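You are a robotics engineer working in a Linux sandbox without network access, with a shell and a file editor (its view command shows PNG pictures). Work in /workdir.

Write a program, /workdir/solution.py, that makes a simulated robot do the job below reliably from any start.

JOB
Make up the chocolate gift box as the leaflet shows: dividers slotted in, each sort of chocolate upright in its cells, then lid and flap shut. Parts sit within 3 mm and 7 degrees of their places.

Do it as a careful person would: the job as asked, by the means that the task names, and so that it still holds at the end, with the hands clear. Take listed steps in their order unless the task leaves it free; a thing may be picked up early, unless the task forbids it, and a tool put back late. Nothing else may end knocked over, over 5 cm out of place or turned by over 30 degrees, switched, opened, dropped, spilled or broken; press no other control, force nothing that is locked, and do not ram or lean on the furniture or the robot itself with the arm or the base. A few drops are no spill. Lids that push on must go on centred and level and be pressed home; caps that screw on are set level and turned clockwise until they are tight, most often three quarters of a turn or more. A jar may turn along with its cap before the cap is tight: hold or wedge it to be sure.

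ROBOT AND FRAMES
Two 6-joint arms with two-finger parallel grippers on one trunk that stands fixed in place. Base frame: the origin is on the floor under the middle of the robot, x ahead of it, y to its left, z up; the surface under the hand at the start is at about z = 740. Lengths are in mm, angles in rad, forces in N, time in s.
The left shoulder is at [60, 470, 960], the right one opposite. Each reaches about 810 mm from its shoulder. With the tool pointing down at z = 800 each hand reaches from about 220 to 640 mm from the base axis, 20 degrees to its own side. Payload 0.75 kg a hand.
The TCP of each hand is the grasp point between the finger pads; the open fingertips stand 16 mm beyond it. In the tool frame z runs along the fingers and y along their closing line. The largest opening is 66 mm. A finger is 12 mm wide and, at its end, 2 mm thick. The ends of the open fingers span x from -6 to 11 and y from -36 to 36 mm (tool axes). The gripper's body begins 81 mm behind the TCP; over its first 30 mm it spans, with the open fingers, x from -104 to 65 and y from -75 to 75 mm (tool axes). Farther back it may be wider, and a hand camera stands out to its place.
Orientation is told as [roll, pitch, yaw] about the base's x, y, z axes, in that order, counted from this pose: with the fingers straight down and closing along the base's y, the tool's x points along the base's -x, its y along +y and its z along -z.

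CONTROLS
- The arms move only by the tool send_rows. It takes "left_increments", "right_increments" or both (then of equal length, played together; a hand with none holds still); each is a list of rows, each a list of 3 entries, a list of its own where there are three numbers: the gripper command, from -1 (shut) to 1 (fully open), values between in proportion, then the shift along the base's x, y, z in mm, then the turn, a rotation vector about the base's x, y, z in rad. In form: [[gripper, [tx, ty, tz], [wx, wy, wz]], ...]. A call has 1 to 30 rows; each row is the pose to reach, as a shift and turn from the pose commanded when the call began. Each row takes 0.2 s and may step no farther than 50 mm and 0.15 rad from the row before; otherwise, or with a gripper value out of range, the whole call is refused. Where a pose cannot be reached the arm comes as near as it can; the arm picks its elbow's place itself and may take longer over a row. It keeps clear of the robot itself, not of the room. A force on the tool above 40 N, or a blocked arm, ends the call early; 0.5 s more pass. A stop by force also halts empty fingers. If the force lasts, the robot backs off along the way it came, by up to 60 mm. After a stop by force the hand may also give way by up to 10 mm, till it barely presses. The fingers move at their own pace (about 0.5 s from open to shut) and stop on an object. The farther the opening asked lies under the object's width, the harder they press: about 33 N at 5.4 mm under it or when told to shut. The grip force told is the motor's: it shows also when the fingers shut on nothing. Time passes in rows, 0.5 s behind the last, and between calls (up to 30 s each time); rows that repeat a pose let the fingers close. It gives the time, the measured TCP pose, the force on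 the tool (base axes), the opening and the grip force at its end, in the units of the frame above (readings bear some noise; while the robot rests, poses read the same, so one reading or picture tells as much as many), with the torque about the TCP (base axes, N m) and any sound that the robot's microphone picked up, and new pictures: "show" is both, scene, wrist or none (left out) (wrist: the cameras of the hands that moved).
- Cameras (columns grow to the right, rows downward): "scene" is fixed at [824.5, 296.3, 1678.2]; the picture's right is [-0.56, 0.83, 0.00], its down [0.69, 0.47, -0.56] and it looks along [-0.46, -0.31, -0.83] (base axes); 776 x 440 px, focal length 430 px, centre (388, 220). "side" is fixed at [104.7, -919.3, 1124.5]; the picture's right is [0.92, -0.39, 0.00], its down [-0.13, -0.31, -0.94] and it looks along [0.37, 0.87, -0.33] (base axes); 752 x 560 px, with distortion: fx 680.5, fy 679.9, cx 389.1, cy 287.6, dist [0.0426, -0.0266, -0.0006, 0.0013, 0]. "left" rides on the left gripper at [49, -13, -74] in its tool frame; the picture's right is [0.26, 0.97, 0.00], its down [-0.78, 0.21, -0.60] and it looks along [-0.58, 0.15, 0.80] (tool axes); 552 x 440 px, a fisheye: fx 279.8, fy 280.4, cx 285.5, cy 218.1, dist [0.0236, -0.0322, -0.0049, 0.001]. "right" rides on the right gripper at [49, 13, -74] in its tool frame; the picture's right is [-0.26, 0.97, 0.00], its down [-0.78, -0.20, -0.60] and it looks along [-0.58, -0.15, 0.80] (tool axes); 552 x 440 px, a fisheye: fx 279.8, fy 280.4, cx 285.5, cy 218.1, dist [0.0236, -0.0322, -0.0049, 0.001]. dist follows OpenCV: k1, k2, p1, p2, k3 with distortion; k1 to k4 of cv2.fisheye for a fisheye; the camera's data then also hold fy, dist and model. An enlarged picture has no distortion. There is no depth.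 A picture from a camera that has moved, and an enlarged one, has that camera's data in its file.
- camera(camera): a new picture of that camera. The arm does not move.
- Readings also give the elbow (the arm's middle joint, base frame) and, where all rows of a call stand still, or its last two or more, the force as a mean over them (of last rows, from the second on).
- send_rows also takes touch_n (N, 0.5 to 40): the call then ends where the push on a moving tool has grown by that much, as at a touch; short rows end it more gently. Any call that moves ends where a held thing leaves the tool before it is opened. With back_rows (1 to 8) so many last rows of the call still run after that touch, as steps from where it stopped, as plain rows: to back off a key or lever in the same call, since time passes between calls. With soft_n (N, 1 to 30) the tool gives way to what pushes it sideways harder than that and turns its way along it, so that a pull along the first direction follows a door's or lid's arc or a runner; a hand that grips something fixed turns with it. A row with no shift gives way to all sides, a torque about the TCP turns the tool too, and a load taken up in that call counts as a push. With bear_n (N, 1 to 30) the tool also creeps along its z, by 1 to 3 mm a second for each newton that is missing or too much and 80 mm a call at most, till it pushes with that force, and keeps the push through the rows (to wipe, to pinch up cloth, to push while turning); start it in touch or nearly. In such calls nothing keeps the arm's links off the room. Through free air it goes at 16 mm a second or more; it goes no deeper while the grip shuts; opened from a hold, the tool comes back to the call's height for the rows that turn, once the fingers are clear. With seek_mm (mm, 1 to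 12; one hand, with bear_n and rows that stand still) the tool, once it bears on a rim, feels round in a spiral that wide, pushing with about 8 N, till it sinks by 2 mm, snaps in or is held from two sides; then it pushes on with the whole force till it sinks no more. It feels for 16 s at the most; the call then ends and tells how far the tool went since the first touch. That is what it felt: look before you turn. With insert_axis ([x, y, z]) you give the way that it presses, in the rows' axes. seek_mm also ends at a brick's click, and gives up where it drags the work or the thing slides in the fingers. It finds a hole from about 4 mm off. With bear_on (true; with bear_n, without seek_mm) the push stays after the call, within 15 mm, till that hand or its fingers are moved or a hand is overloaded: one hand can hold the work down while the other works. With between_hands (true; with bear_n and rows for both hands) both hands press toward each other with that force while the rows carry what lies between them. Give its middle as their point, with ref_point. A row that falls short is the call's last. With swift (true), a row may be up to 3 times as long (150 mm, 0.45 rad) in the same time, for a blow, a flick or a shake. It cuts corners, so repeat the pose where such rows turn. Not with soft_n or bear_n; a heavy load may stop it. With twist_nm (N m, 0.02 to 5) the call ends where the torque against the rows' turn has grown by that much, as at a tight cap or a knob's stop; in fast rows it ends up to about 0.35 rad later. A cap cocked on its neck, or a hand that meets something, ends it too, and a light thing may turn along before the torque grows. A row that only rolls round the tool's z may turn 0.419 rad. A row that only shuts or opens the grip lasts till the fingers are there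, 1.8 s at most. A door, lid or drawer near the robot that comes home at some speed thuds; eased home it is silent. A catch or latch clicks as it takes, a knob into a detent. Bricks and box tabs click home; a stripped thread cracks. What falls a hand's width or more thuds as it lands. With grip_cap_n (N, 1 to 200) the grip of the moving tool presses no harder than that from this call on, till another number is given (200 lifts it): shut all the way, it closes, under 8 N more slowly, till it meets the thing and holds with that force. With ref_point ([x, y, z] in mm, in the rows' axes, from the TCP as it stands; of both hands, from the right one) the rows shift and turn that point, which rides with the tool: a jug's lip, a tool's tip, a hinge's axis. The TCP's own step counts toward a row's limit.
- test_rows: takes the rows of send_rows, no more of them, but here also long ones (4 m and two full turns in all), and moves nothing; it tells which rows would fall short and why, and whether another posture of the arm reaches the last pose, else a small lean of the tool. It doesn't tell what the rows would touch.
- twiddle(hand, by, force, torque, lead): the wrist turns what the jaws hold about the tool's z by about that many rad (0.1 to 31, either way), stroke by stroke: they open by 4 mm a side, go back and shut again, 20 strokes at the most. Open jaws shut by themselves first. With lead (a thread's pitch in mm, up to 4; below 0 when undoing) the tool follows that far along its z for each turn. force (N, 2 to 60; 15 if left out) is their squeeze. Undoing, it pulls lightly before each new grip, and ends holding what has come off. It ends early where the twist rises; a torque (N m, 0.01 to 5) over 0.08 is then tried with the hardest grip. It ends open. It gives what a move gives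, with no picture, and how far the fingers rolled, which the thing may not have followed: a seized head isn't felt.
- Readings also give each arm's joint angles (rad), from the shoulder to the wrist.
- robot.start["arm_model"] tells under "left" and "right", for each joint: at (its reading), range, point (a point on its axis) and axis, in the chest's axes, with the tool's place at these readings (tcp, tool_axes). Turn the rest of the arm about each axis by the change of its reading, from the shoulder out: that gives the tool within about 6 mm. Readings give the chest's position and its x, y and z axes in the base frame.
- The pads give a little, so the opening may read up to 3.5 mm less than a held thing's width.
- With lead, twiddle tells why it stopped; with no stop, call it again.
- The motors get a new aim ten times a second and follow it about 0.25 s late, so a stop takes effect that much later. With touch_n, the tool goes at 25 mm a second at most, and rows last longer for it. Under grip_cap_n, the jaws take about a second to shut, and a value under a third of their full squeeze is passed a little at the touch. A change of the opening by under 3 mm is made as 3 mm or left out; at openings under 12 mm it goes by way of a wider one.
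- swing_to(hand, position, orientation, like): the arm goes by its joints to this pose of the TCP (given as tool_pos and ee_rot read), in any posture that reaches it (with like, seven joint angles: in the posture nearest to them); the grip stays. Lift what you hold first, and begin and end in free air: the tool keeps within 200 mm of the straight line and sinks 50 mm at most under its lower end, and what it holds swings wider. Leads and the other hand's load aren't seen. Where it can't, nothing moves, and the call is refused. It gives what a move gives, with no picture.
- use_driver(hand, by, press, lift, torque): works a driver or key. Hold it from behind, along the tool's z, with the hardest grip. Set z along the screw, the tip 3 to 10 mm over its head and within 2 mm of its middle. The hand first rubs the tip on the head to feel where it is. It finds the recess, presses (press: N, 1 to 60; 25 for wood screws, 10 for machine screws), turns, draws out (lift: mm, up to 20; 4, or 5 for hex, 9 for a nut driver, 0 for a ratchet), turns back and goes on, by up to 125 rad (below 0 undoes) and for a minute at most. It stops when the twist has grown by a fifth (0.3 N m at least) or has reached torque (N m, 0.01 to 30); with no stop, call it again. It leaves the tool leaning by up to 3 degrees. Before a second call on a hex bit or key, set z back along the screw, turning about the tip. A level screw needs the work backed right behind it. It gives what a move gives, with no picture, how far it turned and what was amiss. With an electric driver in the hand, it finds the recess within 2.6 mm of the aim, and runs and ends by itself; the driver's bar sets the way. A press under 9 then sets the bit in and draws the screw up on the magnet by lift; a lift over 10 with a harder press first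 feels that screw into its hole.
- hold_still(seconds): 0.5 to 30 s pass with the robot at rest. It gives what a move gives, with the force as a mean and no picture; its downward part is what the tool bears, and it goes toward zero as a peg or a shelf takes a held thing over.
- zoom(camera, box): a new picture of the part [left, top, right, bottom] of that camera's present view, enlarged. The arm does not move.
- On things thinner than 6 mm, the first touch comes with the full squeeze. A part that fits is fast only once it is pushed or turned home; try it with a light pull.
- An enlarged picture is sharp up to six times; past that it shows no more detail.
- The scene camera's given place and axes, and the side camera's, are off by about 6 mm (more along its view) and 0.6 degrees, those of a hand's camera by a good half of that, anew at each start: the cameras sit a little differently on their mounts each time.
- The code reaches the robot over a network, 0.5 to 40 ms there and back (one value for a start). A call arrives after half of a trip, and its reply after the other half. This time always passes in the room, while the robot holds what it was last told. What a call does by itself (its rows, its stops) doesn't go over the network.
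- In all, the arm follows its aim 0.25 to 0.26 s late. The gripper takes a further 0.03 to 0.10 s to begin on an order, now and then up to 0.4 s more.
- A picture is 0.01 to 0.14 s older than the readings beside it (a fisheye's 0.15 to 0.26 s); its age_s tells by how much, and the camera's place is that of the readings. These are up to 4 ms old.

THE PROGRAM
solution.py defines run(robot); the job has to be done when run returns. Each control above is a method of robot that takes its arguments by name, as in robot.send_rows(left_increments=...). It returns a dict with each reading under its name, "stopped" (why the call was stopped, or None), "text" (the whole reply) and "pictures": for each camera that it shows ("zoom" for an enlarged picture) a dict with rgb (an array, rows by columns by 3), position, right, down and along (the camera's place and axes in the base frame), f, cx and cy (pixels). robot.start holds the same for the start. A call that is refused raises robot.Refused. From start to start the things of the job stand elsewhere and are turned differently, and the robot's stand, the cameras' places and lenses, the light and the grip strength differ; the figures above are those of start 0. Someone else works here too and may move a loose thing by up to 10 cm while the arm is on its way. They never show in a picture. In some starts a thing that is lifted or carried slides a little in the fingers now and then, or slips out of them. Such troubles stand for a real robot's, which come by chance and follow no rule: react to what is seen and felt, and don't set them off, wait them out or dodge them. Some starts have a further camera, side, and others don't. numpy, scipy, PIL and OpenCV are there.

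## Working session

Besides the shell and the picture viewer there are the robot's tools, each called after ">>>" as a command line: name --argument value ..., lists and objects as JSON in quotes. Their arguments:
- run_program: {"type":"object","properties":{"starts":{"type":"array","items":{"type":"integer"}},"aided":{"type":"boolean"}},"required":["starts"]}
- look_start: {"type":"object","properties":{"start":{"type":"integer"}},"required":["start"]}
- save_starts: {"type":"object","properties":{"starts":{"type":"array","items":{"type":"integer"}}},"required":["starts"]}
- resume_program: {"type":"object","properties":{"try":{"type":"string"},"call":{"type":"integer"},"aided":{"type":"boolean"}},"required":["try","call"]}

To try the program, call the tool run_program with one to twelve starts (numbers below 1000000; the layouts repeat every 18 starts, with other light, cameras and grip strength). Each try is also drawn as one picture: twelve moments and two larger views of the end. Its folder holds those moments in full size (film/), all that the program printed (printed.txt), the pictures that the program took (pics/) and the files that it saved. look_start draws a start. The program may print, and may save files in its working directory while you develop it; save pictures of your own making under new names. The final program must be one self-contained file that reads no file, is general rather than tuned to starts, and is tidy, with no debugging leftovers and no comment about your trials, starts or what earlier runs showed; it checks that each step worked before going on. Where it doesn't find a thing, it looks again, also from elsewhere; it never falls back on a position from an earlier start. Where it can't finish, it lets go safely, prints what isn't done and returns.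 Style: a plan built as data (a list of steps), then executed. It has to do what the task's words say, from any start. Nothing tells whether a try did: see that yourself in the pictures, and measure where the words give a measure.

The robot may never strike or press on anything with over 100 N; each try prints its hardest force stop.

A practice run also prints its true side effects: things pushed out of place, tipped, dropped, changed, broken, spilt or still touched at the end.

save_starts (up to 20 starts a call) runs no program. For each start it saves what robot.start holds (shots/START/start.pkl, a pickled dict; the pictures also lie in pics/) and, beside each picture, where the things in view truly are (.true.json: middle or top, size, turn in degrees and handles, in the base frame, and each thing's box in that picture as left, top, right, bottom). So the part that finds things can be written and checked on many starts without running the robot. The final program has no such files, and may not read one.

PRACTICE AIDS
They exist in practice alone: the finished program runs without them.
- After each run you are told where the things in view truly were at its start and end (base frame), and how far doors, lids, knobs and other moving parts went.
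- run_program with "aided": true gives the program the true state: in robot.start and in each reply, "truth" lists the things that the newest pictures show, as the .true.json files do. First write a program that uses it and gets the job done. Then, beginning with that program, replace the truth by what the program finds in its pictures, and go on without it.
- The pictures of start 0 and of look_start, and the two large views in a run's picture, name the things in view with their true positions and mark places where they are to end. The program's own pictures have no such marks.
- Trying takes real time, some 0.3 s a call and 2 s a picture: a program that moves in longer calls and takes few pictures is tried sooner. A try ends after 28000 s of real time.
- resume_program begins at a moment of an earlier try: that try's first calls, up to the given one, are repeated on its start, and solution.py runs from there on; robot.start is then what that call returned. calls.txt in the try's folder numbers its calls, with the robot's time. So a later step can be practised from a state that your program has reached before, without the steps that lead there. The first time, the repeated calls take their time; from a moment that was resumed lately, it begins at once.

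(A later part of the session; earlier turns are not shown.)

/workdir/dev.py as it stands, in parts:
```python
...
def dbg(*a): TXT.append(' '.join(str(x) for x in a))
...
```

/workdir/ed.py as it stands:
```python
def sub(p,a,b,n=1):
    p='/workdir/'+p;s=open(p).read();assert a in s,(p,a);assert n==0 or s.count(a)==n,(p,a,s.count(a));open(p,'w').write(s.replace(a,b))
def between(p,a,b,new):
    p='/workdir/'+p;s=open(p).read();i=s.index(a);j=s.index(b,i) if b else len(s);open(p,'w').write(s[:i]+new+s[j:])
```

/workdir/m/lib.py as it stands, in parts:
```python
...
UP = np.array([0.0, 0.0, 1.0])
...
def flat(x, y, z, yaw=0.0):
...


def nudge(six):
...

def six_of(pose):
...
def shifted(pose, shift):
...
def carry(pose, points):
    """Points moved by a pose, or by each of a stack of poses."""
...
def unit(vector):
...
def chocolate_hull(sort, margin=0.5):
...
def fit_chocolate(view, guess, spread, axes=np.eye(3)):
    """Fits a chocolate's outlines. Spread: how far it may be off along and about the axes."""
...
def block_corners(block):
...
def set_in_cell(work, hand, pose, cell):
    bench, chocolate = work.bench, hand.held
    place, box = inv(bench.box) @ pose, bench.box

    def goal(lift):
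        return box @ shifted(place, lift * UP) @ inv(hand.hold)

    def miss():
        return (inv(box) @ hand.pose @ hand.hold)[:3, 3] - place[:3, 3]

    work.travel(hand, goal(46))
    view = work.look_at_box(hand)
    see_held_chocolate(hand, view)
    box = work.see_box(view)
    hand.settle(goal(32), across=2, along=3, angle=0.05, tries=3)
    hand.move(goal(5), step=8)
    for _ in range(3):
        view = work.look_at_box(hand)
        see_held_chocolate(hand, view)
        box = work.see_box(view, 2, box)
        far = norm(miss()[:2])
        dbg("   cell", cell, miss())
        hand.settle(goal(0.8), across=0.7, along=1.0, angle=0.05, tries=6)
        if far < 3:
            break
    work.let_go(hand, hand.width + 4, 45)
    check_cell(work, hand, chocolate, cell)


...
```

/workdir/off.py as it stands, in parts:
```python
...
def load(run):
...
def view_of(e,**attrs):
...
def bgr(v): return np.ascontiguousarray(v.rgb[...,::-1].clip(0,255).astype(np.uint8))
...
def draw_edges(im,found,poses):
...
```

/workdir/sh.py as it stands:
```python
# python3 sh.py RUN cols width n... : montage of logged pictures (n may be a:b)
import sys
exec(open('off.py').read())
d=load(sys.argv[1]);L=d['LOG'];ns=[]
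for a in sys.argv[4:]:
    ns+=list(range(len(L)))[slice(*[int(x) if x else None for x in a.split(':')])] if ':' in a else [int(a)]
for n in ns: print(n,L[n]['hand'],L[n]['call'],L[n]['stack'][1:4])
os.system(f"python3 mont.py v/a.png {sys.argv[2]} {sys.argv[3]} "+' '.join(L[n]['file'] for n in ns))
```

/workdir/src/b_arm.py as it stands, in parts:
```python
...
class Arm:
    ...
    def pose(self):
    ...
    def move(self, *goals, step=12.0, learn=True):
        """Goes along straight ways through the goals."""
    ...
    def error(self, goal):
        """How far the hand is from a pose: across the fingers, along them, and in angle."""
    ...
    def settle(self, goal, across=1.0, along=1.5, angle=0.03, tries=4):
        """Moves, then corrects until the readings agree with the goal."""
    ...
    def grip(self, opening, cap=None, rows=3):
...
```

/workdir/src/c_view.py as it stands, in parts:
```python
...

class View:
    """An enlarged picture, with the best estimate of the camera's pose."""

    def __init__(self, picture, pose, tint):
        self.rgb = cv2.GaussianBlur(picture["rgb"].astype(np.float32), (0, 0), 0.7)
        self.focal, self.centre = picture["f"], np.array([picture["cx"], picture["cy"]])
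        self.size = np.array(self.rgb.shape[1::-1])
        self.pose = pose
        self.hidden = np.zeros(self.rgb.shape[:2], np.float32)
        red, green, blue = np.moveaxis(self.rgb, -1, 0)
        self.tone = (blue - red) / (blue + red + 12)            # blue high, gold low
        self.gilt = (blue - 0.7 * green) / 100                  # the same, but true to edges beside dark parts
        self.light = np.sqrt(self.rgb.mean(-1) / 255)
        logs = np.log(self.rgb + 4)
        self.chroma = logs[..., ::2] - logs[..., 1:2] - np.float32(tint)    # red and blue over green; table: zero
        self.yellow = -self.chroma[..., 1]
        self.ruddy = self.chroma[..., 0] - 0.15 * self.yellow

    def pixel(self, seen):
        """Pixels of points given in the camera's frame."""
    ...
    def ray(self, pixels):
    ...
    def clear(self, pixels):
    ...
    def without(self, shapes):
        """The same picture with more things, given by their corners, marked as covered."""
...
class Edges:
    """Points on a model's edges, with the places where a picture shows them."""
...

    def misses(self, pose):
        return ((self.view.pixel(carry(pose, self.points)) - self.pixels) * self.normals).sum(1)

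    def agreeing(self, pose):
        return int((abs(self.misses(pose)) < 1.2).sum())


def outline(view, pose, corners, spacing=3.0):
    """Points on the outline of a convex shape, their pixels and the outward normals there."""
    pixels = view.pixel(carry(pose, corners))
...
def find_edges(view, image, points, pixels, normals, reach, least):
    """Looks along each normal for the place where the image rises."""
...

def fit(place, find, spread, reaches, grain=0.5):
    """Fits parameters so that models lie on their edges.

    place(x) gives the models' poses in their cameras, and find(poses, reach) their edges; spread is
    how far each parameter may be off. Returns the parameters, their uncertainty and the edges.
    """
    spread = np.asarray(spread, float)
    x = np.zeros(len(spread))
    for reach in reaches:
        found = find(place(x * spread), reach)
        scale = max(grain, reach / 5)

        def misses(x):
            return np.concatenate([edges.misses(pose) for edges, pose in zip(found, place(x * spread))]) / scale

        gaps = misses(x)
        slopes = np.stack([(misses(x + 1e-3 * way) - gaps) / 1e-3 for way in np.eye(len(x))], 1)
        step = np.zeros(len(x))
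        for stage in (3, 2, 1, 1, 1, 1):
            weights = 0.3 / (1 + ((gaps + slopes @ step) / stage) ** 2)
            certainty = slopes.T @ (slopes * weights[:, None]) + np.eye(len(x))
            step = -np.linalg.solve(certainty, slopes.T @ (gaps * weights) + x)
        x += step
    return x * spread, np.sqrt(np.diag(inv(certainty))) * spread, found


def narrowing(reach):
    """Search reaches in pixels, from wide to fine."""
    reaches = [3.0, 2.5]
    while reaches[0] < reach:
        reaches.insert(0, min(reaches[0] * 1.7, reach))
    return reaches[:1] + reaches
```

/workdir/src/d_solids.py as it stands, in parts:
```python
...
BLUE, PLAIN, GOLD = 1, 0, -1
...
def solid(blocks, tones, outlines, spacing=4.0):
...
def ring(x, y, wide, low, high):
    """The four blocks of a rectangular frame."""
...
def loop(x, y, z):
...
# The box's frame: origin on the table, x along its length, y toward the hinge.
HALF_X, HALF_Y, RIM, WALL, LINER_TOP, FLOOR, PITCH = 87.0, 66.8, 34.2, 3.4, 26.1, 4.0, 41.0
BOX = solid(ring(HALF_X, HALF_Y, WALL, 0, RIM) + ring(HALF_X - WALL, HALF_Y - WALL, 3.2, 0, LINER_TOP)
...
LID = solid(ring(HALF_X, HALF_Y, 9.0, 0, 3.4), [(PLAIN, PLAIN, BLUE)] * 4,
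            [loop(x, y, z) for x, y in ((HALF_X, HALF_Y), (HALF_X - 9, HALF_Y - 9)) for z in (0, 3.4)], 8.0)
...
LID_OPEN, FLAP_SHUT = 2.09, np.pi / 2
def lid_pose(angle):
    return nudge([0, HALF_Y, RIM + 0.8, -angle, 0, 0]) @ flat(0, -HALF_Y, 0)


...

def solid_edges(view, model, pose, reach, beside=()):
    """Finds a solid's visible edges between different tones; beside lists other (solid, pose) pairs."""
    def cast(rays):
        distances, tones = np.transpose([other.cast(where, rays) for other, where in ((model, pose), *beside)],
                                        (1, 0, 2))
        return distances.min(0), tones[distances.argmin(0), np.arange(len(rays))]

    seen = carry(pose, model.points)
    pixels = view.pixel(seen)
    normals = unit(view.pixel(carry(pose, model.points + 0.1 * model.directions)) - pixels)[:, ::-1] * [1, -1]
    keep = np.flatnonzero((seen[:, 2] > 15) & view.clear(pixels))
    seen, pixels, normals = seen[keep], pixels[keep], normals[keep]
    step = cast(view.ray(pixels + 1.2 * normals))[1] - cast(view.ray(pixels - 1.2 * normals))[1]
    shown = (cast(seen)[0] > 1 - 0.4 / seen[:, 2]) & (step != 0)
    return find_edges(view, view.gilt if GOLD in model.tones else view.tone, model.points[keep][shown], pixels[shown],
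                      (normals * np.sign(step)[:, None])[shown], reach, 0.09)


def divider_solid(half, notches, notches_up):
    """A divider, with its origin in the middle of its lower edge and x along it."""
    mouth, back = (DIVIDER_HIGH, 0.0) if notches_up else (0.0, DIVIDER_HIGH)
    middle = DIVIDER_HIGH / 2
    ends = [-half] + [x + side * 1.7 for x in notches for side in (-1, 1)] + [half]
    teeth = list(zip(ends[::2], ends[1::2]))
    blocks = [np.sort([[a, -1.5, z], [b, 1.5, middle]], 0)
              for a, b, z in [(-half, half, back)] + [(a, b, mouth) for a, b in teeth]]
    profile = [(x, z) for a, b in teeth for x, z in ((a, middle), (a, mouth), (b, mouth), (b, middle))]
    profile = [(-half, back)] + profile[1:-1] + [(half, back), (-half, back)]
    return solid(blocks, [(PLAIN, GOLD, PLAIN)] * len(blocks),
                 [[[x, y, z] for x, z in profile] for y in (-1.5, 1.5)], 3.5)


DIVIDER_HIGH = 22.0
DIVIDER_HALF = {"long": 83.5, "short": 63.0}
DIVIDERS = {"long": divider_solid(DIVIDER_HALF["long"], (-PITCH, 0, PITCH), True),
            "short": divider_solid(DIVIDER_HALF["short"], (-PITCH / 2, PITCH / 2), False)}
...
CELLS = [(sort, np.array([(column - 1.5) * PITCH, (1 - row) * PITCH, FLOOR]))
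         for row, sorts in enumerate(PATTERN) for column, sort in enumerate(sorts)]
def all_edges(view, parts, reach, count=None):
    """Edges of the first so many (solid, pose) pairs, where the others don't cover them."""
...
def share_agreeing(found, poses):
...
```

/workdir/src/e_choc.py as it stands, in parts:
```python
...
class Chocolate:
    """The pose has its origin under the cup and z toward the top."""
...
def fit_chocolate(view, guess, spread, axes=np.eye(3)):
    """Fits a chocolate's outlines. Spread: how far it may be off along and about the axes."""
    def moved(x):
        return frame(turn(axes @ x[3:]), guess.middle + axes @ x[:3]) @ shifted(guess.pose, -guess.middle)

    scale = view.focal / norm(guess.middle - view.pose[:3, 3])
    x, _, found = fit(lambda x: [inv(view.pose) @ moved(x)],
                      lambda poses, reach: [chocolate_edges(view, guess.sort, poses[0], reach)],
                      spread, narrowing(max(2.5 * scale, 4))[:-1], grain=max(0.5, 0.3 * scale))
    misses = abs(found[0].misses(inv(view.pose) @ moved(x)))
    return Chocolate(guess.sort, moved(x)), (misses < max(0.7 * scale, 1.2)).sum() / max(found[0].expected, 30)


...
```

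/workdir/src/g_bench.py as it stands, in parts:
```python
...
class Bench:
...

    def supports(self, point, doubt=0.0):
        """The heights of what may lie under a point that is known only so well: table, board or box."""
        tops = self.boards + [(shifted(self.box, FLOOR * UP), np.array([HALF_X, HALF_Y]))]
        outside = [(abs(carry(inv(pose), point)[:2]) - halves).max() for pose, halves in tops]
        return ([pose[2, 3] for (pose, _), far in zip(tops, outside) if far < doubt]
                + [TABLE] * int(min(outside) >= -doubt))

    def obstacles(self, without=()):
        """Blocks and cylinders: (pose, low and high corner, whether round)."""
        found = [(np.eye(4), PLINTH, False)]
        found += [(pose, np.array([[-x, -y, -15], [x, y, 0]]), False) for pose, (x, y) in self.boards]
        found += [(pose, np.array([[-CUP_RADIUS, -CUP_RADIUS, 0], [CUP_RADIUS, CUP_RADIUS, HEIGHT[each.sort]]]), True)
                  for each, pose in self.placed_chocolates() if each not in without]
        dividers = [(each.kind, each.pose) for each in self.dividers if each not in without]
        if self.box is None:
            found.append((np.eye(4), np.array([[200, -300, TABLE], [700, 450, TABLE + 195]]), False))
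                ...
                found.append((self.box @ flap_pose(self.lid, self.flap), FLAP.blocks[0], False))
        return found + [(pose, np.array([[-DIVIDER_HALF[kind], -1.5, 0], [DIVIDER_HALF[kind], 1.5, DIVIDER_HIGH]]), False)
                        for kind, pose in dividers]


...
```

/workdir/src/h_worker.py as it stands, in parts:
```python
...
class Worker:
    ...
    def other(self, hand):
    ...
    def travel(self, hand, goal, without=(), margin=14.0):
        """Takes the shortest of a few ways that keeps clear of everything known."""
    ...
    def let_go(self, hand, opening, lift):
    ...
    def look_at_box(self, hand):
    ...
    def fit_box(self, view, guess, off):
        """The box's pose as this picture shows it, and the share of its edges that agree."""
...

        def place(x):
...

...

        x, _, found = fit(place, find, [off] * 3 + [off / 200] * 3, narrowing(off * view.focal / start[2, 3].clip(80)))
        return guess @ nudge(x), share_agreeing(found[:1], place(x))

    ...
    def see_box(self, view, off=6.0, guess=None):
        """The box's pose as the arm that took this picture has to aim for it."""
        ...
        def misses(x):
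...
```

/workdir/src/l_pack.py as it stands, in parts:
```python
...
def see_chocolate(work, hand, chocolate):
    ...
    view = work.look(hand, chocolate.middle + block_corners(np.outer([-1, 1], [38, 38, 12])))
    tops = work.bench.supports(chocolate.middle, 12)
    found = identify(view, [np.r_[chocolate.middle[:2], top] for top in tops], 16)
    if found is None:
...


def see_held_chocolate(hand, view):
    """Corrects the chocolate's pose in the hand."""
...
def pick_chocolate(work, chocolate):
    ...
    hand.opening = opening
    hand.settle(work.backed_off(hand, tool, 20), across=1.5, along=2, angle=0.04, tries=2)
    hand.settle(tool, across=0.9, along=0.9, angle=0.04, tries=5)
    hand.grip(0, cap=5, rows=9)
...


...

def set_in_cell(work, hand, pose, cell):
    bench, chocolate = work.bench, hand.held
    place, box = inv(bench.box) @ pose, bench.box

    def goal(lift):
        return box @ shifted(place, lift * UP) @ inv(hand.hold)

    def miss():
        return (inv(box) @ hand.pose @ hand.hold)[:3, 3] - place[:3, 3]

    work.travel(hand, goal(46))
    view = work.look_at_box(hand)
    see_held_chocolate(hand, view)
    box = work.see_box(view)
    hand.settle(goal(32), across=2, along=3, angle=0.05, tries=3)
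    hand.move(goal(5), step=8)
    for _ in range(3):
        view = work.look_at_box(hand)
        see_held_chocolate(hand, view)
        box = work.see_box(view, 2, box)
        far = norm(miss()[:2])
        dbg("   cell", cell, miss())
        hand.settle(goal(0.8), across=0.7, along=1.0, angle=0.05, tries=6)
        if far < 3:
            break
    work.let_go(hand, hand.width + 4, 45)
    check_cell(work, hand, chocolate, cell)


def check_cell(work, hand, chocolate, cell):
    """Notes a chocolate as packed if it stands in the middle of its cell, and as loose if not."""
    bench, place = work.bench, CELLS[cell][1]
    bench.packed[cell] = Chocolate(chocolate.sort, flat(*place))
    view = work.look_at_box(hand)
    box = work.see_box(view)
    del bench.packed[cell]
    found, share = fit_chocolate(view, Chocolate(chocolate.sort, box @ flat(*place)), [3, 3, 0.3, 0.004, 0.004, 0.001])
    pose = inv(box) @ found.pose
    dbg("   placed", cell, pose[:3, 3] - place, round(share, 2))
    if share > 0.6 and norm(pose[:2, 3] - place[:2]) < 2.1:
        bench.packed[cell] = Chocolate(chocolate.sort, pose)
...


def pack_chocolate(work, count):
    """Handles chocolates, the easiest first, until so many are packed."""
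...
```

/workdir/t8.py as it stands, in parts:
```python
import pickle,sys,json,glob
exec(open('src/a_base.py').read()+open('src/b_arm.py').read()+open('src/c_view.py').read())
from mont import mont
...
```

```bash
cd /workdir && python3 sh.py 027_start3 2 600 -4:
```

```text
27 right 257 ['see_chocolate', 'pick_chocolate', 'pack_chocolate']
28 right 265 ['pick_chocolate', 'pack_chocolate', '<lambda>']
29 right 267 ['look_at_box', 'set_in_cell', 'pack_chocolate']
30 right 270 ['look_at_box', 'set_in_cell', 'pack_chocolate']
```

View /workdir/v/a.png

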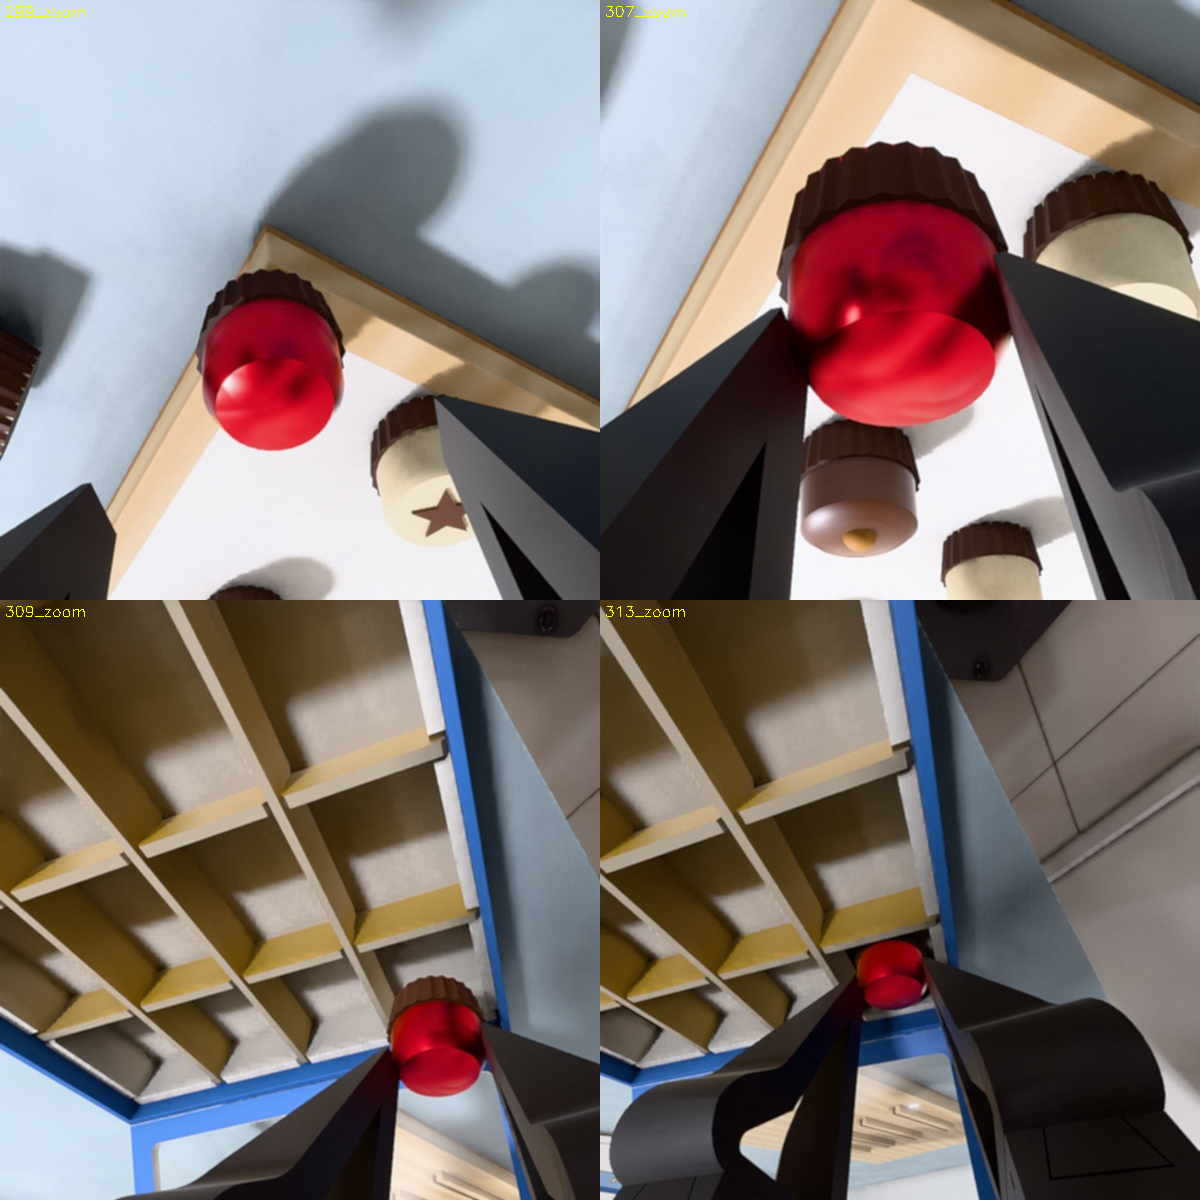

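```bash
cd /workdir && python3 - <<'E'
from ed import *
between('src/d_solids.py',"def solid_edges","def divider_solid",'''def solid_edges(view, model, pose, reach, beside=()):
    """Finds a solid's visible edges between different tones; beside lists other (solid, pose) pairs.

    Gold looks pale at a glancing angle, so within a short reach any edge of a divider counts.
    """
    def cast(rays):
        distances, tones = np.transpose([other.cast(where, rays) for other, where in ((model, pose), *beside)],
                                        (1, 0, 2))
        return distances.min(0).clip(0, 1e4), tones[distances.argmin(0), np.arange(len(rays))]

    seen = carry(pose, model.points)
    pixels = view.pixel(seen)
    normals = unit(view.pixel(carry(pose, model.points + 0.1 * model.directions)) - pixels)[:, ::-1] * [1, -1]
    keep = np.flatnonzero((seen[:, 2] > 15) & view.clear(pixels))
    keep = keep[cast(seen[keep])[0] > 1 - 0.4 / seen[keep, 2]]
    points, pixels, normals = model.points[keep], pixels[keep], normals[keep]
    jump, step = np.subtract(cast(view.ray(pixels + 1.2 * normals)), cast(view.ray(pixels - 1.2 * normals)))
    shown, image = step != 0, view.gilt if GOLD in model.tones else view.tone
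    if GOLD in model.tones and reach <= 3:
        shown, image = shown | (abs(jump) > 4), view.colour
    return find_edges(view, image, points[shown], pixels[shown],
                      (normals * np.where(step < 0, -1, 1)[:, None])[shown], reach, 0.09)


''')
sub('src/c_view.py',"        self.light = ","        self.colour = self.rgb / 128\n        self.light = ")
sub('src/d_solids.py',"""[[a, -1.5, z], [b, 1.5, middle]]""","""[[a, -SKIN, z], [b, SKIN, middle]]""")
sub('src/d_solids.py',"for y in (-1.5, 1.5)], 3.5)","for y in (-SKIN, SKIN)], 3.5)")
sub('src/d_solids.py',"DIVIDER_HIGH = 22.0","DIVIDER_HIGH, SKIN = 22.0, 1.5          # height, and half the thickness")
sub('src/h_worker.py',"        return guess @ nudge(x), share","        dbg('      box', [(e.agreeing(p), e.expected) for e, p in zip(found, place(x))], x * [1, 1, 1, 57, 57, 57]) if BOXLOG else 0\n        return guess @ nudge(x), share")
open('dev.py','a').write("BOXLOG=0\n")
E
cat > t21.py <<'E'
import sys
exec(open('off.py').read())
np.set_printoptions(precision=2);BOXLOG=1
d=load(sys.argv[1]);L=d['LOG'];ims=[]
for n in map(int,sys.argv[2:]):
    w,h,v=view_of(L[n]);of=fit;last=[]
    def f(place,find,*a,**k):
        r=of(place,find,*a,**k);last[:]=[place(r[0]),r];return r
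    fit=f
    for SKIN in(1.1,1.2,1.3,1.4,1.5,1.25):
        DIVIDERS.update(long=divider_solid(83.5,(-41,0,41),True),short=divider_solid(63,(-20.5,20.5),False))
        b,s=w.fit_box(v,w.bench.box,6);print(n,SKIN,round(s,2),TXT[-1],np.median(abs(np.concatenate([e.misses(p) for e,p in zip(last[1][2][1:],last[0][1:])]))).round(2))
    fit=of;im=bgr(v);draw_edges(im,last[1][2],last[0]);ims.append(im)
cv2.imwrite('v/a.png',cv2.resize(np.hstack(ims),None,fx=1.4,fy=1.4))
E
python3 t21.py 027_start3 29 30
```

```text
29 1.1 0.8       box [(99, 124), (78, 113), (88, 92), (48, 67), (72, 92), (29, 79)] [ 1.05  4.15  1.6  -0.56 -0.87 -0.43] 0.68
29 1.2 0.58       box [(70, 121), (108, 113), (87, 90), (48, 67), (73, 92), (14, 80)] [ 1.23  4.14  1.43 -0.77 -1.05 -0.51] 0.37
29 1.3 0.45       box [(55, 121), (111, 113), (86, 89), (47, 67), (72, 92), (29, 80)] [ 1.42  4.31  1.25 -0.7  -1.07 -0.46] 0.32
29 1.4 0.37       box [(45, 122), (110, 113), (84, 89), (46, 66), (73, 92), (44, 80)] [ 1.49  4.38  1.18 -0.56 -1.   -0.44] 0.38
29 1.5 0.5       box [(62, 123), (111, 113), (70, 89), (47, 66), (71, 91), (38, 80)] [ 1.4   4.39  1.28 -0.42 -0.92 -0.43] 0.6
29 1.25 0.48       box [(58, 121), (108, 113), (86, 89), (48, 67), (73, 92), (18, 80)] [ 1.35  4.22  1.31 -0.76 -1.08 -0.49] 0.36
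30 1.1 0.41       box [(21, 51), (59, 75), (48, 62), (25, 39), (42, 56), (44, 67)] [-0.12  0.05  2.11 -1.29 -0.69  0.03] 0.49
30 1.2 0.21       box [(11, 52), (70, 74), (59, 62), (24, 38), (41, 56), (56, 67)] [ 0.02  0.14  1.95 -1.09 -0.61  0.07] 0.44
30 1.3 0.13       box [(7, 53), (74, 74), (58, 60), (23, 38), (41, 56), (61, 67)] [ 0.31  0.4   1.58 -0.83 -0.62  0.12] 0.32
30 1.4 0.11       box [(6, 55), (74, 74), (58, 59), (22, 37), (41, 55), (63, 67)] [ 0.35  0.47  1.48 -0.68 -0.55  0.09] 0.34
30 1.5 0.31       box [(17, 54), (72, 74), (35, 59), (22, 37), (42, 54), (43, 66)] [-0.08  0.16  1.94 -0.94 -0.45 -0.05] 0.58
30 1.25 0.15       box [(8, 53), (73, 74), (57, 61), (24, 38), (41, 56), (57, 67)] [ 0.16  0.26  1.77 -0.97 -0.61  0.09] 0.39
```

View /workdir/v/a.png

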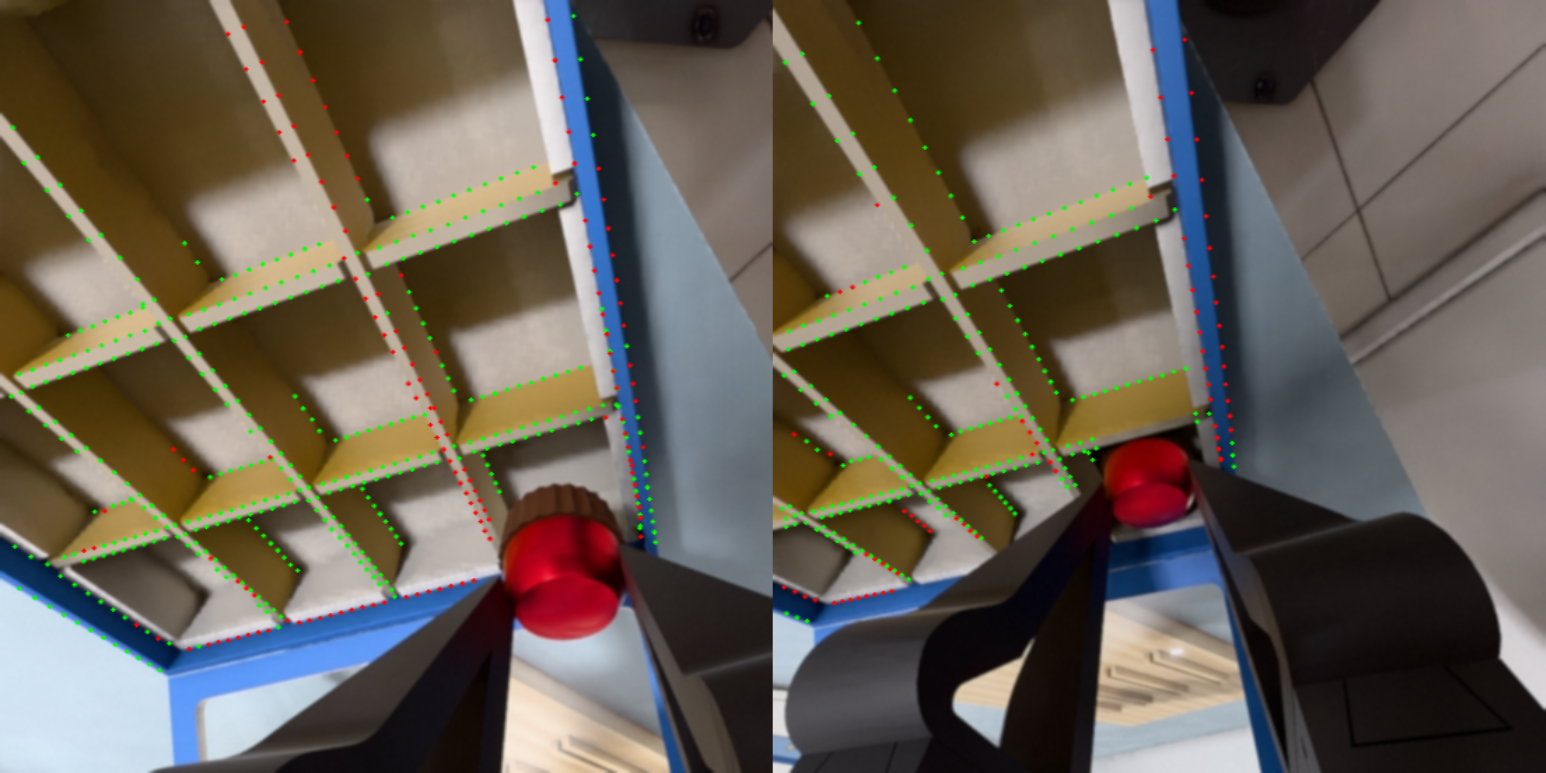

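```bash
cd /workdir && python3 - <<'E'
from ed import *
sub('src/d_solids.py',"""    if GOLD in model.tones and reach <= 3:
        shown, image = shown | (abs(jump) > 4), view.colour
""","""    if reach <= FINE_REACH:
        shown, image = shown | (abs(jump) > 4) & (GOLD in model.tones), view.colour
""")
sub('src/d_solids.py',"Gold looks pale at a glancing angle, so within a short reach any edge of a divider counts.","Within a short reach any change of colour counts: that is more exact, and gold looks pale at a glancing angle.")
sub('src/c_view.py',"""    def misses(self, pose):
        return ((self.view.pixel(carry(pose, self.points)) - self.pixels) * self.normals).sum(1)

    def agreeing(self, pose):
        return int((abs(self.misses(pose)) < 1.2).sum())
""","""    def misses(self, pose):
        \"\"\"In pixels, or in units of 0.6 mm where those are larger.\"\"\"
        seen = carry(pose, self.points)
        grain = np.maximum(0.6 * self.view.focal / seen[:, 2].clip(15), 1)
        return ((self.view.pixel(seen) - self.pixels) * self.normals).sum(1) / grain

    def agreeing(self, pose):
        return int((abs(self.misses(pose)) < 1.2).sum())
""")
sub('src/c_view.py',"""    reaches = [3.0, 2.5]
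""","""    reaches = [FINE_REACH, 3.0]
""")
sub('src/c_view.py',"class View:","FINE_REACH = 3.5\n\n\nclass View:")
sub('src/c_view.py',"def fit(place, find, spread, reaches, grain=0.5):","def fit(place, find, spread, reaches):")
sub('src/c_view.py',"scale = max(grain, reach / 5)","scale = max(0.5, reach / 8)")
sub('src/e_choc.py',""", narrowing(max(2.5 * scale, 4))[:-1], grain=max(0.5, 0.3 * scale))
    misses = abs(found[0].misses(inv(view.pose) @ moved(x)))
    return Chocolate(guess.sort, moved(x)), (misses < max(0.7 * scale, 1.2)).sum() / max(found[0].expected, 30)""",""", narrowing(max(2.5 * scale, 4))[:-1])
    return Chocolate(guess.sort, moved(x)), share_agreeing(found, [inv(view.pose) @ moved(x)])""")
E
cat > t22.py <<'E'
import sys
exec(open('off.py').read())
np.set_printoptions(precision=2)
names='HALF_Y RIM WALL LINER_TOP FLOOR PITCH SKIN DIVIDER_HIGH'.split();th=np.array([globals()[n] for n in names])
def build(th):
    HY,R,Wl,LT,F,P,S,DH=th;globals().update(SKIN=S,DIVIDER_HIGH=DH)
    B=solid(ring(87,HY,Wl,0,R)+ring(87-Wl,HY-Wl,3.2,0,LT)+[[[Wl-87,Wl-HY,0],[87-Wl,HY-Wl,F]]],[BLUE]*4+[PLAIN]*5,[loop(87,HY,R)[:4],loop(87,HY,0),loop(87-Wl,HY-Wl,R),loop(87-Wl,HY-Wl,LT)]+[[[x,y,0],[x,y,R]] for x,y,_ in loop(87,HY,0)[:4]])
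    Dv=dict(long=divider_solid(83.5,(-P,0,P),True),short=divider_solid(63,(-P/2,P/2),False))
    S=[("long",flat(0,y*P,F)) for y in(.5,-.5)]+[("short",flat(x*P,0,F,np.pi/2)) for x in(1,0,-1)]
    return [(B,np.eye(4))]+[(Dv[k],p) for k,p in S]
V=[]
for run,ns in(('027_start3',[1,2,4,10,11,13,19,20,22,29,30]),('024_start3',[3,4,5,6,7,8,9,10,19,20,22,23,33,34])):
    L=load(run)['LOG']
    for n in ns:
        w,h,v=view_of(L[n])
        for H in w.hands:
            if isinstance(H.held,Divider): v=v.without([carry(H.pose@H.hold,block_corners(np.array([[-90,-7,-6],[90,7,28]])))])
        b,s=w.fit_box(v,w.bench.box,10);V.append([v,inv(v.pose)@b,[0]+[k+1 for k in w.bench.seated]])
for it in range(3):
    parts=build(th);pert=[build(th+1e-4*e) for e in np.eye(len(th))];A=np.eye(len(th))*1.;g=np.zeros(len(th));tot=[];upd=[]
    for rec in V:
        v,P,idx=rec;found=all_edges(v,[(parts[k][0],P@parts[k][1]) for k in idx]+[(LID,P@lid_pose(LID_OPEN))],3.0,len(idx));R=[];J=[]
        for e,k in zip(found,idx):
            if not len(e.points): continue
            ii=[np.flatnonzero((parts[k][0].points==p).all(1))[0] for p in e.points];r=e.misses(P@parts[k][1])
            cols=[(e.misses(P@nudge(1e-4*d)@parts[k][1])-r)/1e-4 for d in np.eye(6)]
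            cols+=[(Edges(v,q[k][0].points[ii],e.pixels,e.normals,0).misses(P@q[k][1])-r)/1e-4 if len(q[k][0].points)==len(parts[k][0].points) else 0*r for q in pert]
            R.append(r);J.append(np.array(cols).T)
        R=np.concatenate(R);J=np.vstack(J);wt=1/(1+(R/.5)**2);H=J.T@(J*wt[:,None]);b=J.T@(R*wt);K=np.linalg.solve(H[:6,:6],np.c_[H[:6,6:],b[:6]])
        A+=H[6:,6:]-H[6:,:6]@K[:,:-1];g+=b[6:]-H[6:,:6]@K[:,-1];tot.append(np.median(abs(R)));upd.append(K)
    d=-np.linalg.solve(A,g);th=th+d
    for rec,K in zip(V,upd): rec[1]=rec[1]@nudge(-K[:,-1]-K[:,:-1]@d)
    print(dict(zip(names,th.round(2).tolist())),np.mean(tot).round(3))
print(np.array(tot))
E
sed -i 's/range(3):/range(7):/' t22.py; python3 t22.py
```

```text
{'HALF_Y': 66.73, 'RIM': 34.34, 'WALL': 3.11, 'LINER_TOP': 25.85, 'FLOOR': 3.83, 'PITCH': 40.9, 'SKIN': 1.39, 'DIVIDER_HIGH': 21.91} 0.233
{'HALF_Y': 66.7, 'RIM': 34.46, 'WALL': 3.0, 'LINER_TOP': 25.81, 'FLOOR': 3.82, 'PITCH': 40.86, 'SKIN': 1.36, 'DIVIDER_HIGH': 21.9} 0.18
{'HALF_Y': 66.68, 'RIM': 34.51, 'WALL': 2.96, 'LINER_TOP': 25.8, 'FLOOR': 3.82, 'PITCH': 40.85, 'SKIN': 1.35, 'DIVIDER_HIGH': 21.89} 0.168
{'HALF_Y': 66.68, 'RIM': 34.52, 'WALL': 2.95, 'LINER_TOP': 25.79, 'FLOOR': 3.82, 'PITCH': 40.84, 'SKIN': 1.35, 'DIVIDER_HIGH': 21.89} 0.167
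{'HALF_Y': 66.68, 'RIM': 34.53, 'WALL': 2.94, 'LINER_TOP': 25.79, 'FLOOR': 3.82, 'PITCH': 40.84, 'SKIN': 1.35, 'DIVIDER_HIGH': 21.89} 0.166
{'HALF_Y': 66.68, 'RIM': 34.53, 'WALL': 2.94, 'LINER_TOP': 25.79, 'FLOOR': 3.82, 'PITCH': 40.84, 'SKIN': 1.35, 'DIVIDER_HIGH': 21.89} 0.163
{'HALF_Y': 66.68, 'RIM': 34.54, 'WALL': 2.94, 'LINER_TOP': 25.79, 'FLOOR': 3.82, 'PITCH': 40.84, 'SKIN': 1.35, 'DIVIDER_HIGH': 21.89} 0.161
[0.23 0.3  0.29 0.15 0.15 0.13 0.17 0.13 0.12 0.17 0.18 0.26 0.1  0.18 0.29 0.14 0.13 0.16 0.12 0.06 0.14 0.12 0.07 0.13 0.11]
```

```bash
cd /workdir && python3 - <<'E'
from ed import *
sub('src/d_solids.py',"87.0, 66.8, 34.2, 3.4, 26.1, 4.0, 41.0","87.0, 66.65, 34.6, 3.0, 25.8, 3.8, 40.8")
sub('src/d_solids.py',"22.0, 1.5          #","22.0, 1.35         #")
sub('src/d_solids.py',"RIM + 0.8, -angle","RIM + 0.4, -angle")
sub('src/d_solids.py','"short": 63.0','"short": 63.1')
sub('src/d_solids.py',"side * 1.7 for","side * 1.6 for")
sub('src/g_bench.py',"-1.5, 0], [DIVIDER_HALF[kind], 1.5,","-SKIN, 0], [DIVIDER_HALF[kind], SKIN,")
sub('src/g_bench.py',"    def supports(",'''    def covers(self, box, eye, point):
        """The corners of those parts of the box, and of chocolates in it, that may hide a point from an eye."""
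        shapes = []
        for model, pose in self.parts()[:-2]:
            ends = carry(inv(box @ pose), [eye, point])
            shapes += [carry(box @ pose, block_corners(block + [[-0.4], [0.4]])) for block in model.blocks
                       if not ((ends < block[0] - 8).all(0) | (ends > block[1] + 6).all(0)).any()]
        return shapes + [carry(box @ each.pose, chocolate_hull(each.sort)) for each in self.packed.values()
                         if norm(carry(box, each.middle) - eye) < norm(point - eye)]

    def supports(''')
between('src/l_pack.py',"def set_in_cell","def pack_chocolate",'''def set_in_cell(work, hand, pose, cell):
    bench, chocolate = work.bench, hand.held
    place, box = inv(bench.box) @ pose, bench.box

    def goal(lift):
        return box @ shifted(place, lift * UP) @ inv(hand.hold)

    work.travel(hand, goal(42))
    for _ in range(3):
        view = work.look_at_box(hand)
        box = work.see_box(view)
        see_held_chocolate(hand, view)
        far = hand.error(goal(42))[0]
        hand.settle(goal(34), across=2, along=3, tries=3)
        if far < 14:
            break
    hand.move(goal(4), step=8)
    hand.settle(goal(1.2), across=0.7, along=1, tries=6)
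    dbg("   cell", cell, six_of(inv(box @ place) @ hand.pose @ hand.hold) * [1, 1, 1, 57, 57, 57], hand.width)
    work.let_go(hand, hand.width + 4, 36)
    check_cell(work, hand, chocolate, cell)


def check_cell(work, hand, chocolate, cell):
    """Notes a chocolate as packed if it stands in the middle of its cell, and as loose if not."""
    bench, place = work.bench, CELLS[cell][1]
    hand.grip(50)
    view = work.look_at_box(hand)
    box = work.see_box(view.without([carry(bench.box @ flat(*place), chocolate_hull(chocolate.sort, 4))]))
    guess = Chocolate(chocolate.sort, box @ flat(*place))
    view = view.without(bench.covers(box, view.pose[:3, 3], guess.middle))
    found, share = fit_chocolate(view, guess, [3, 3, 0.1, 0.002, 0.002, 0.001], box[:3, :3])
    pose = inv(box) @ found.pose
    dbg("   placed", cell, pose[:3, 3] - place, round(share, 2))
    if share > 0.6 and norm(pose[:2, 3] - place[:2]) < 2.1:
        bench.packed[cell] = Chocolate(chocolate.sort, pose)
    else:
        bench.chocolates.insert(0, Chocolate(chocolate.sort, bench.box @ pose))


''')
sub('src/l_pack.py',"""    tops = work.bench.supports(chocolate.middle, 12)
""","""    view = view.without(work.bench.covers(work.bench.box, view.pose[:3, 3], chocolate.middle))
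    tops = work.bench.supports(chocolate.middle, 12)
""")
sub('src/l_pack.py',"""across=1.5, along=2, angle=0.04, tries=2)
    hand.settle(tool, across=0.9, along=0.9, angle=0.04, tries=5)""","""across=2.5, along=4, tries=2)
    hand.settle(tool, along=1)""")
sub('src/h_worker.py',"share_agreeing(found[:1], place(x))","min(share_agreeing(found[:k], place(x)) + bonus for k, bonus in ((1, 0.15), (rigid, 0)))")
open('dev.py','a').write('''def truth_near(h,p,R=None):
    T=h.robot.last.get('truth') or [];T=[t for t in T if t['name'].endswith('chocolate') and norm(np.array(t['centre'])-p)<30]
    return [(t['name'][:4],t['centre'],t['tilt']) for t in T]
''')
sub('src/l_pack.py',"""dbg("   placed", cell, pose[:3, 3] - place, round(share, 2))""","""dbg("   placed", cell, pose[:3, 3] - place, round(share, 2), truth_near(hand, found.middle))""")
sub('mock.py',"743.5","743.8",0)
E
python3 t21.py 027_start3 29 30 | grep " 1.3 "; python3 res.py 027_start3 div4 choc12; ./mk.sh dev.py e13.py r.py
```

```text
29 1.1 0.9       box [(124, 125), (112, 114), (91, 92), (41, 67), (72, 92), (75, 80)] [ 1.3   4.22  1.43 -0.42 -0.59 -0.33] 0.25
29 1.3 0.92       box [(124, 125), (114, 114), (88, 89), (45, 67), (73, 92), (75, 80)] [ 1.44  4.39  1.33 -0.35 -0.65 -0.34] 0.15
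29 1.4 0.91       box [(124, 125), (114, 114), (88, 89), (44, 67), (73, 92), (75, 80)] [ 1.47  4.46  1.3  -0.26 -0.63 -0.33] 0.17
30 1.3 0.89       box [(51, 51), (71, 73), (60, 60), (22, 38), (40, 56), (64, 67)] [ 0.14  0.43  1.86 -0.58 -0.62  0.14] 0.13
resume call 253
```

>>> resume_program --try "027_start3" --call 253 --aided true

```text
start 3: the program ran to its end; ended at 537 s after 34 calls; force stops 0; side effects: none; picture: runs/028_start3/film.png
truly, at the start (base frame, mm): chocolate gift box middle [481.0, 5.0, 757.0], turned 111.0 degrees; long divider middle [594.0, 266.0, 766.0], turned -92.0 degrees; long divider middle [552.0, 268.0, 766.0], turned -92.0 degrees; short divider middle [510.0, 269.0, 766.0], turned -92.0 degrees; short divider middle [468.0, 271.0, 766.0], turned -92.0 degrees; short divider middle [426.0, 272.0, 766.0], turned -92.0 degrees; foiled chocolate middle [397.0, -148.0, 768.0], turned -178.0 degrees; star chocolate middle [499.0, -271.0, 767.0], turned 63.0 degrees; nut chocolate middle [360.0, -411.0, 752.0], turned 116.0 degrees; star chocolate middle [446.0, -157.0, 767.0], turned -104.0 degrees; nut chocolate middle [440.0, -241.0, 767.0], turned -76.0 degrees; foiled chocolate middle [558.0, -252.0, 768.0], turned -48.0 degrees; foiled chocolate middle [367.0, -311.0, 753.0], turned 113.0 degrees; nut chocolate middle [479.0, -350.0, 767.0], turned 162.0 degrees; star chocolate middle [650.0, -240.0, 753.0], turned 105.0 degrees; nut chocolate middle [618.0, -432.0, 753.0], turned -163.0 degrees
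truly, at the end (base frame, mm): chocolate gift box middle [340.0, 40.0, 757.0], turned -28.0 degrees; long divider middle [331.0, 22.0, 755.0], turned -28.0 degrees; long divider middle [350.0, 58.0, 755.0], turned -28.0 degrees; short divider middle [304.0, 60.0, 755.0], turned -118.0 degrees; short divider middle [340.0, 40.0, 755.0], turned 62.0 degrees; short divider middle [376.0, 21.0, 755.0], turned 62.0 degrees; foiled chocolate middle [313.0, 107.0, 757.0], turned -71.0 degrees; star chocolate middle [499.0, -271.0, 767.0], turned 63.0 degrees; nut chocolate middle [360.0, -411.0, 752.0], turned 116.0 degrees; star chocolate middle [446.0, -157.0, 767.0], turned -104.0 degrees; nut chocolate middle [440.0, -241.0, 767.0], turned -76.0 degrees; foiled chocolate middle [558.0, -252.0, 768.0], turned -48.0 degrees; foiled chocolate middle [367.0, -311.0, 753.0], turned 113.0 degrees; nut chocolate middle [479.0, -350.0, 767.0], turned 162.0 degrees; star chocolate middle [650.0, -240.0, 753.0], turned 105.0 degrees; nut chocolate middle [618.0, -432.0, 753.0], turned -163.0 degrees
choc1 the chocolate is not in the hand ['pack_chocolate', 'pick_chocolate', 'see_held_chocolate']
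```

```bash
cd /workdir && cat runs/028_start3/dbg.txt
```

```text
   see foil [ 402.  -148.   769.4] [-0.   0.1  1. ] 4.1552751433588355 3.6 ('right', np.float64(-15.0), 44)
      settle right 1 [0.5 0.3 1.6] call 258
      settle right 1 [0.8 0.6 3.2] call 259
      grip right 0.0 26.1 6.5 [ 397.6 -145.4  790.3] call 260
   hold [-0.1  0.5  1.4] [-15.  -14.4] 0.99 1
   hold [-0.3 -0.2  1.1] [-14.4 -14.4] 0.93 1
      settle right 2 [1.8 0.3 4.7] call 266
      settle right 4 [0.7 0.4 9.1] call 271
   cell 0 [ 0.8 -0.   1.  -0.4 -0.3 -0.1] 26.1
      grip right 30.1 30.2 0.1 [309.8 103.3 782.2] call 272
      grip right 50.0 50.2 0.1 [308.3 101.9 812.5] call 274
   placed 0 [1.3 0.9 0. ] 0.57 [('foil', [309.0, 107.0, 757.0], 0)]
   see foil [312.3 105.7 758. ] [-0. -0.  1.] 5.895543670112602 11.4 ('left', np.float64(-7.0), 32)
   see foil [311.2 106.8 758.1] [-0.1 -0.   1. ] 7.234877430506117 10.6 ('left', np.float64(0.0), 32)
      settle left 1 [0.3 0.9 3.1] call 283
      settle left 1 [0.1 0.6 2.3] call 284
      grip left 0.0 0.0 10.4 [310.6 104.6 786. ] call 285
```

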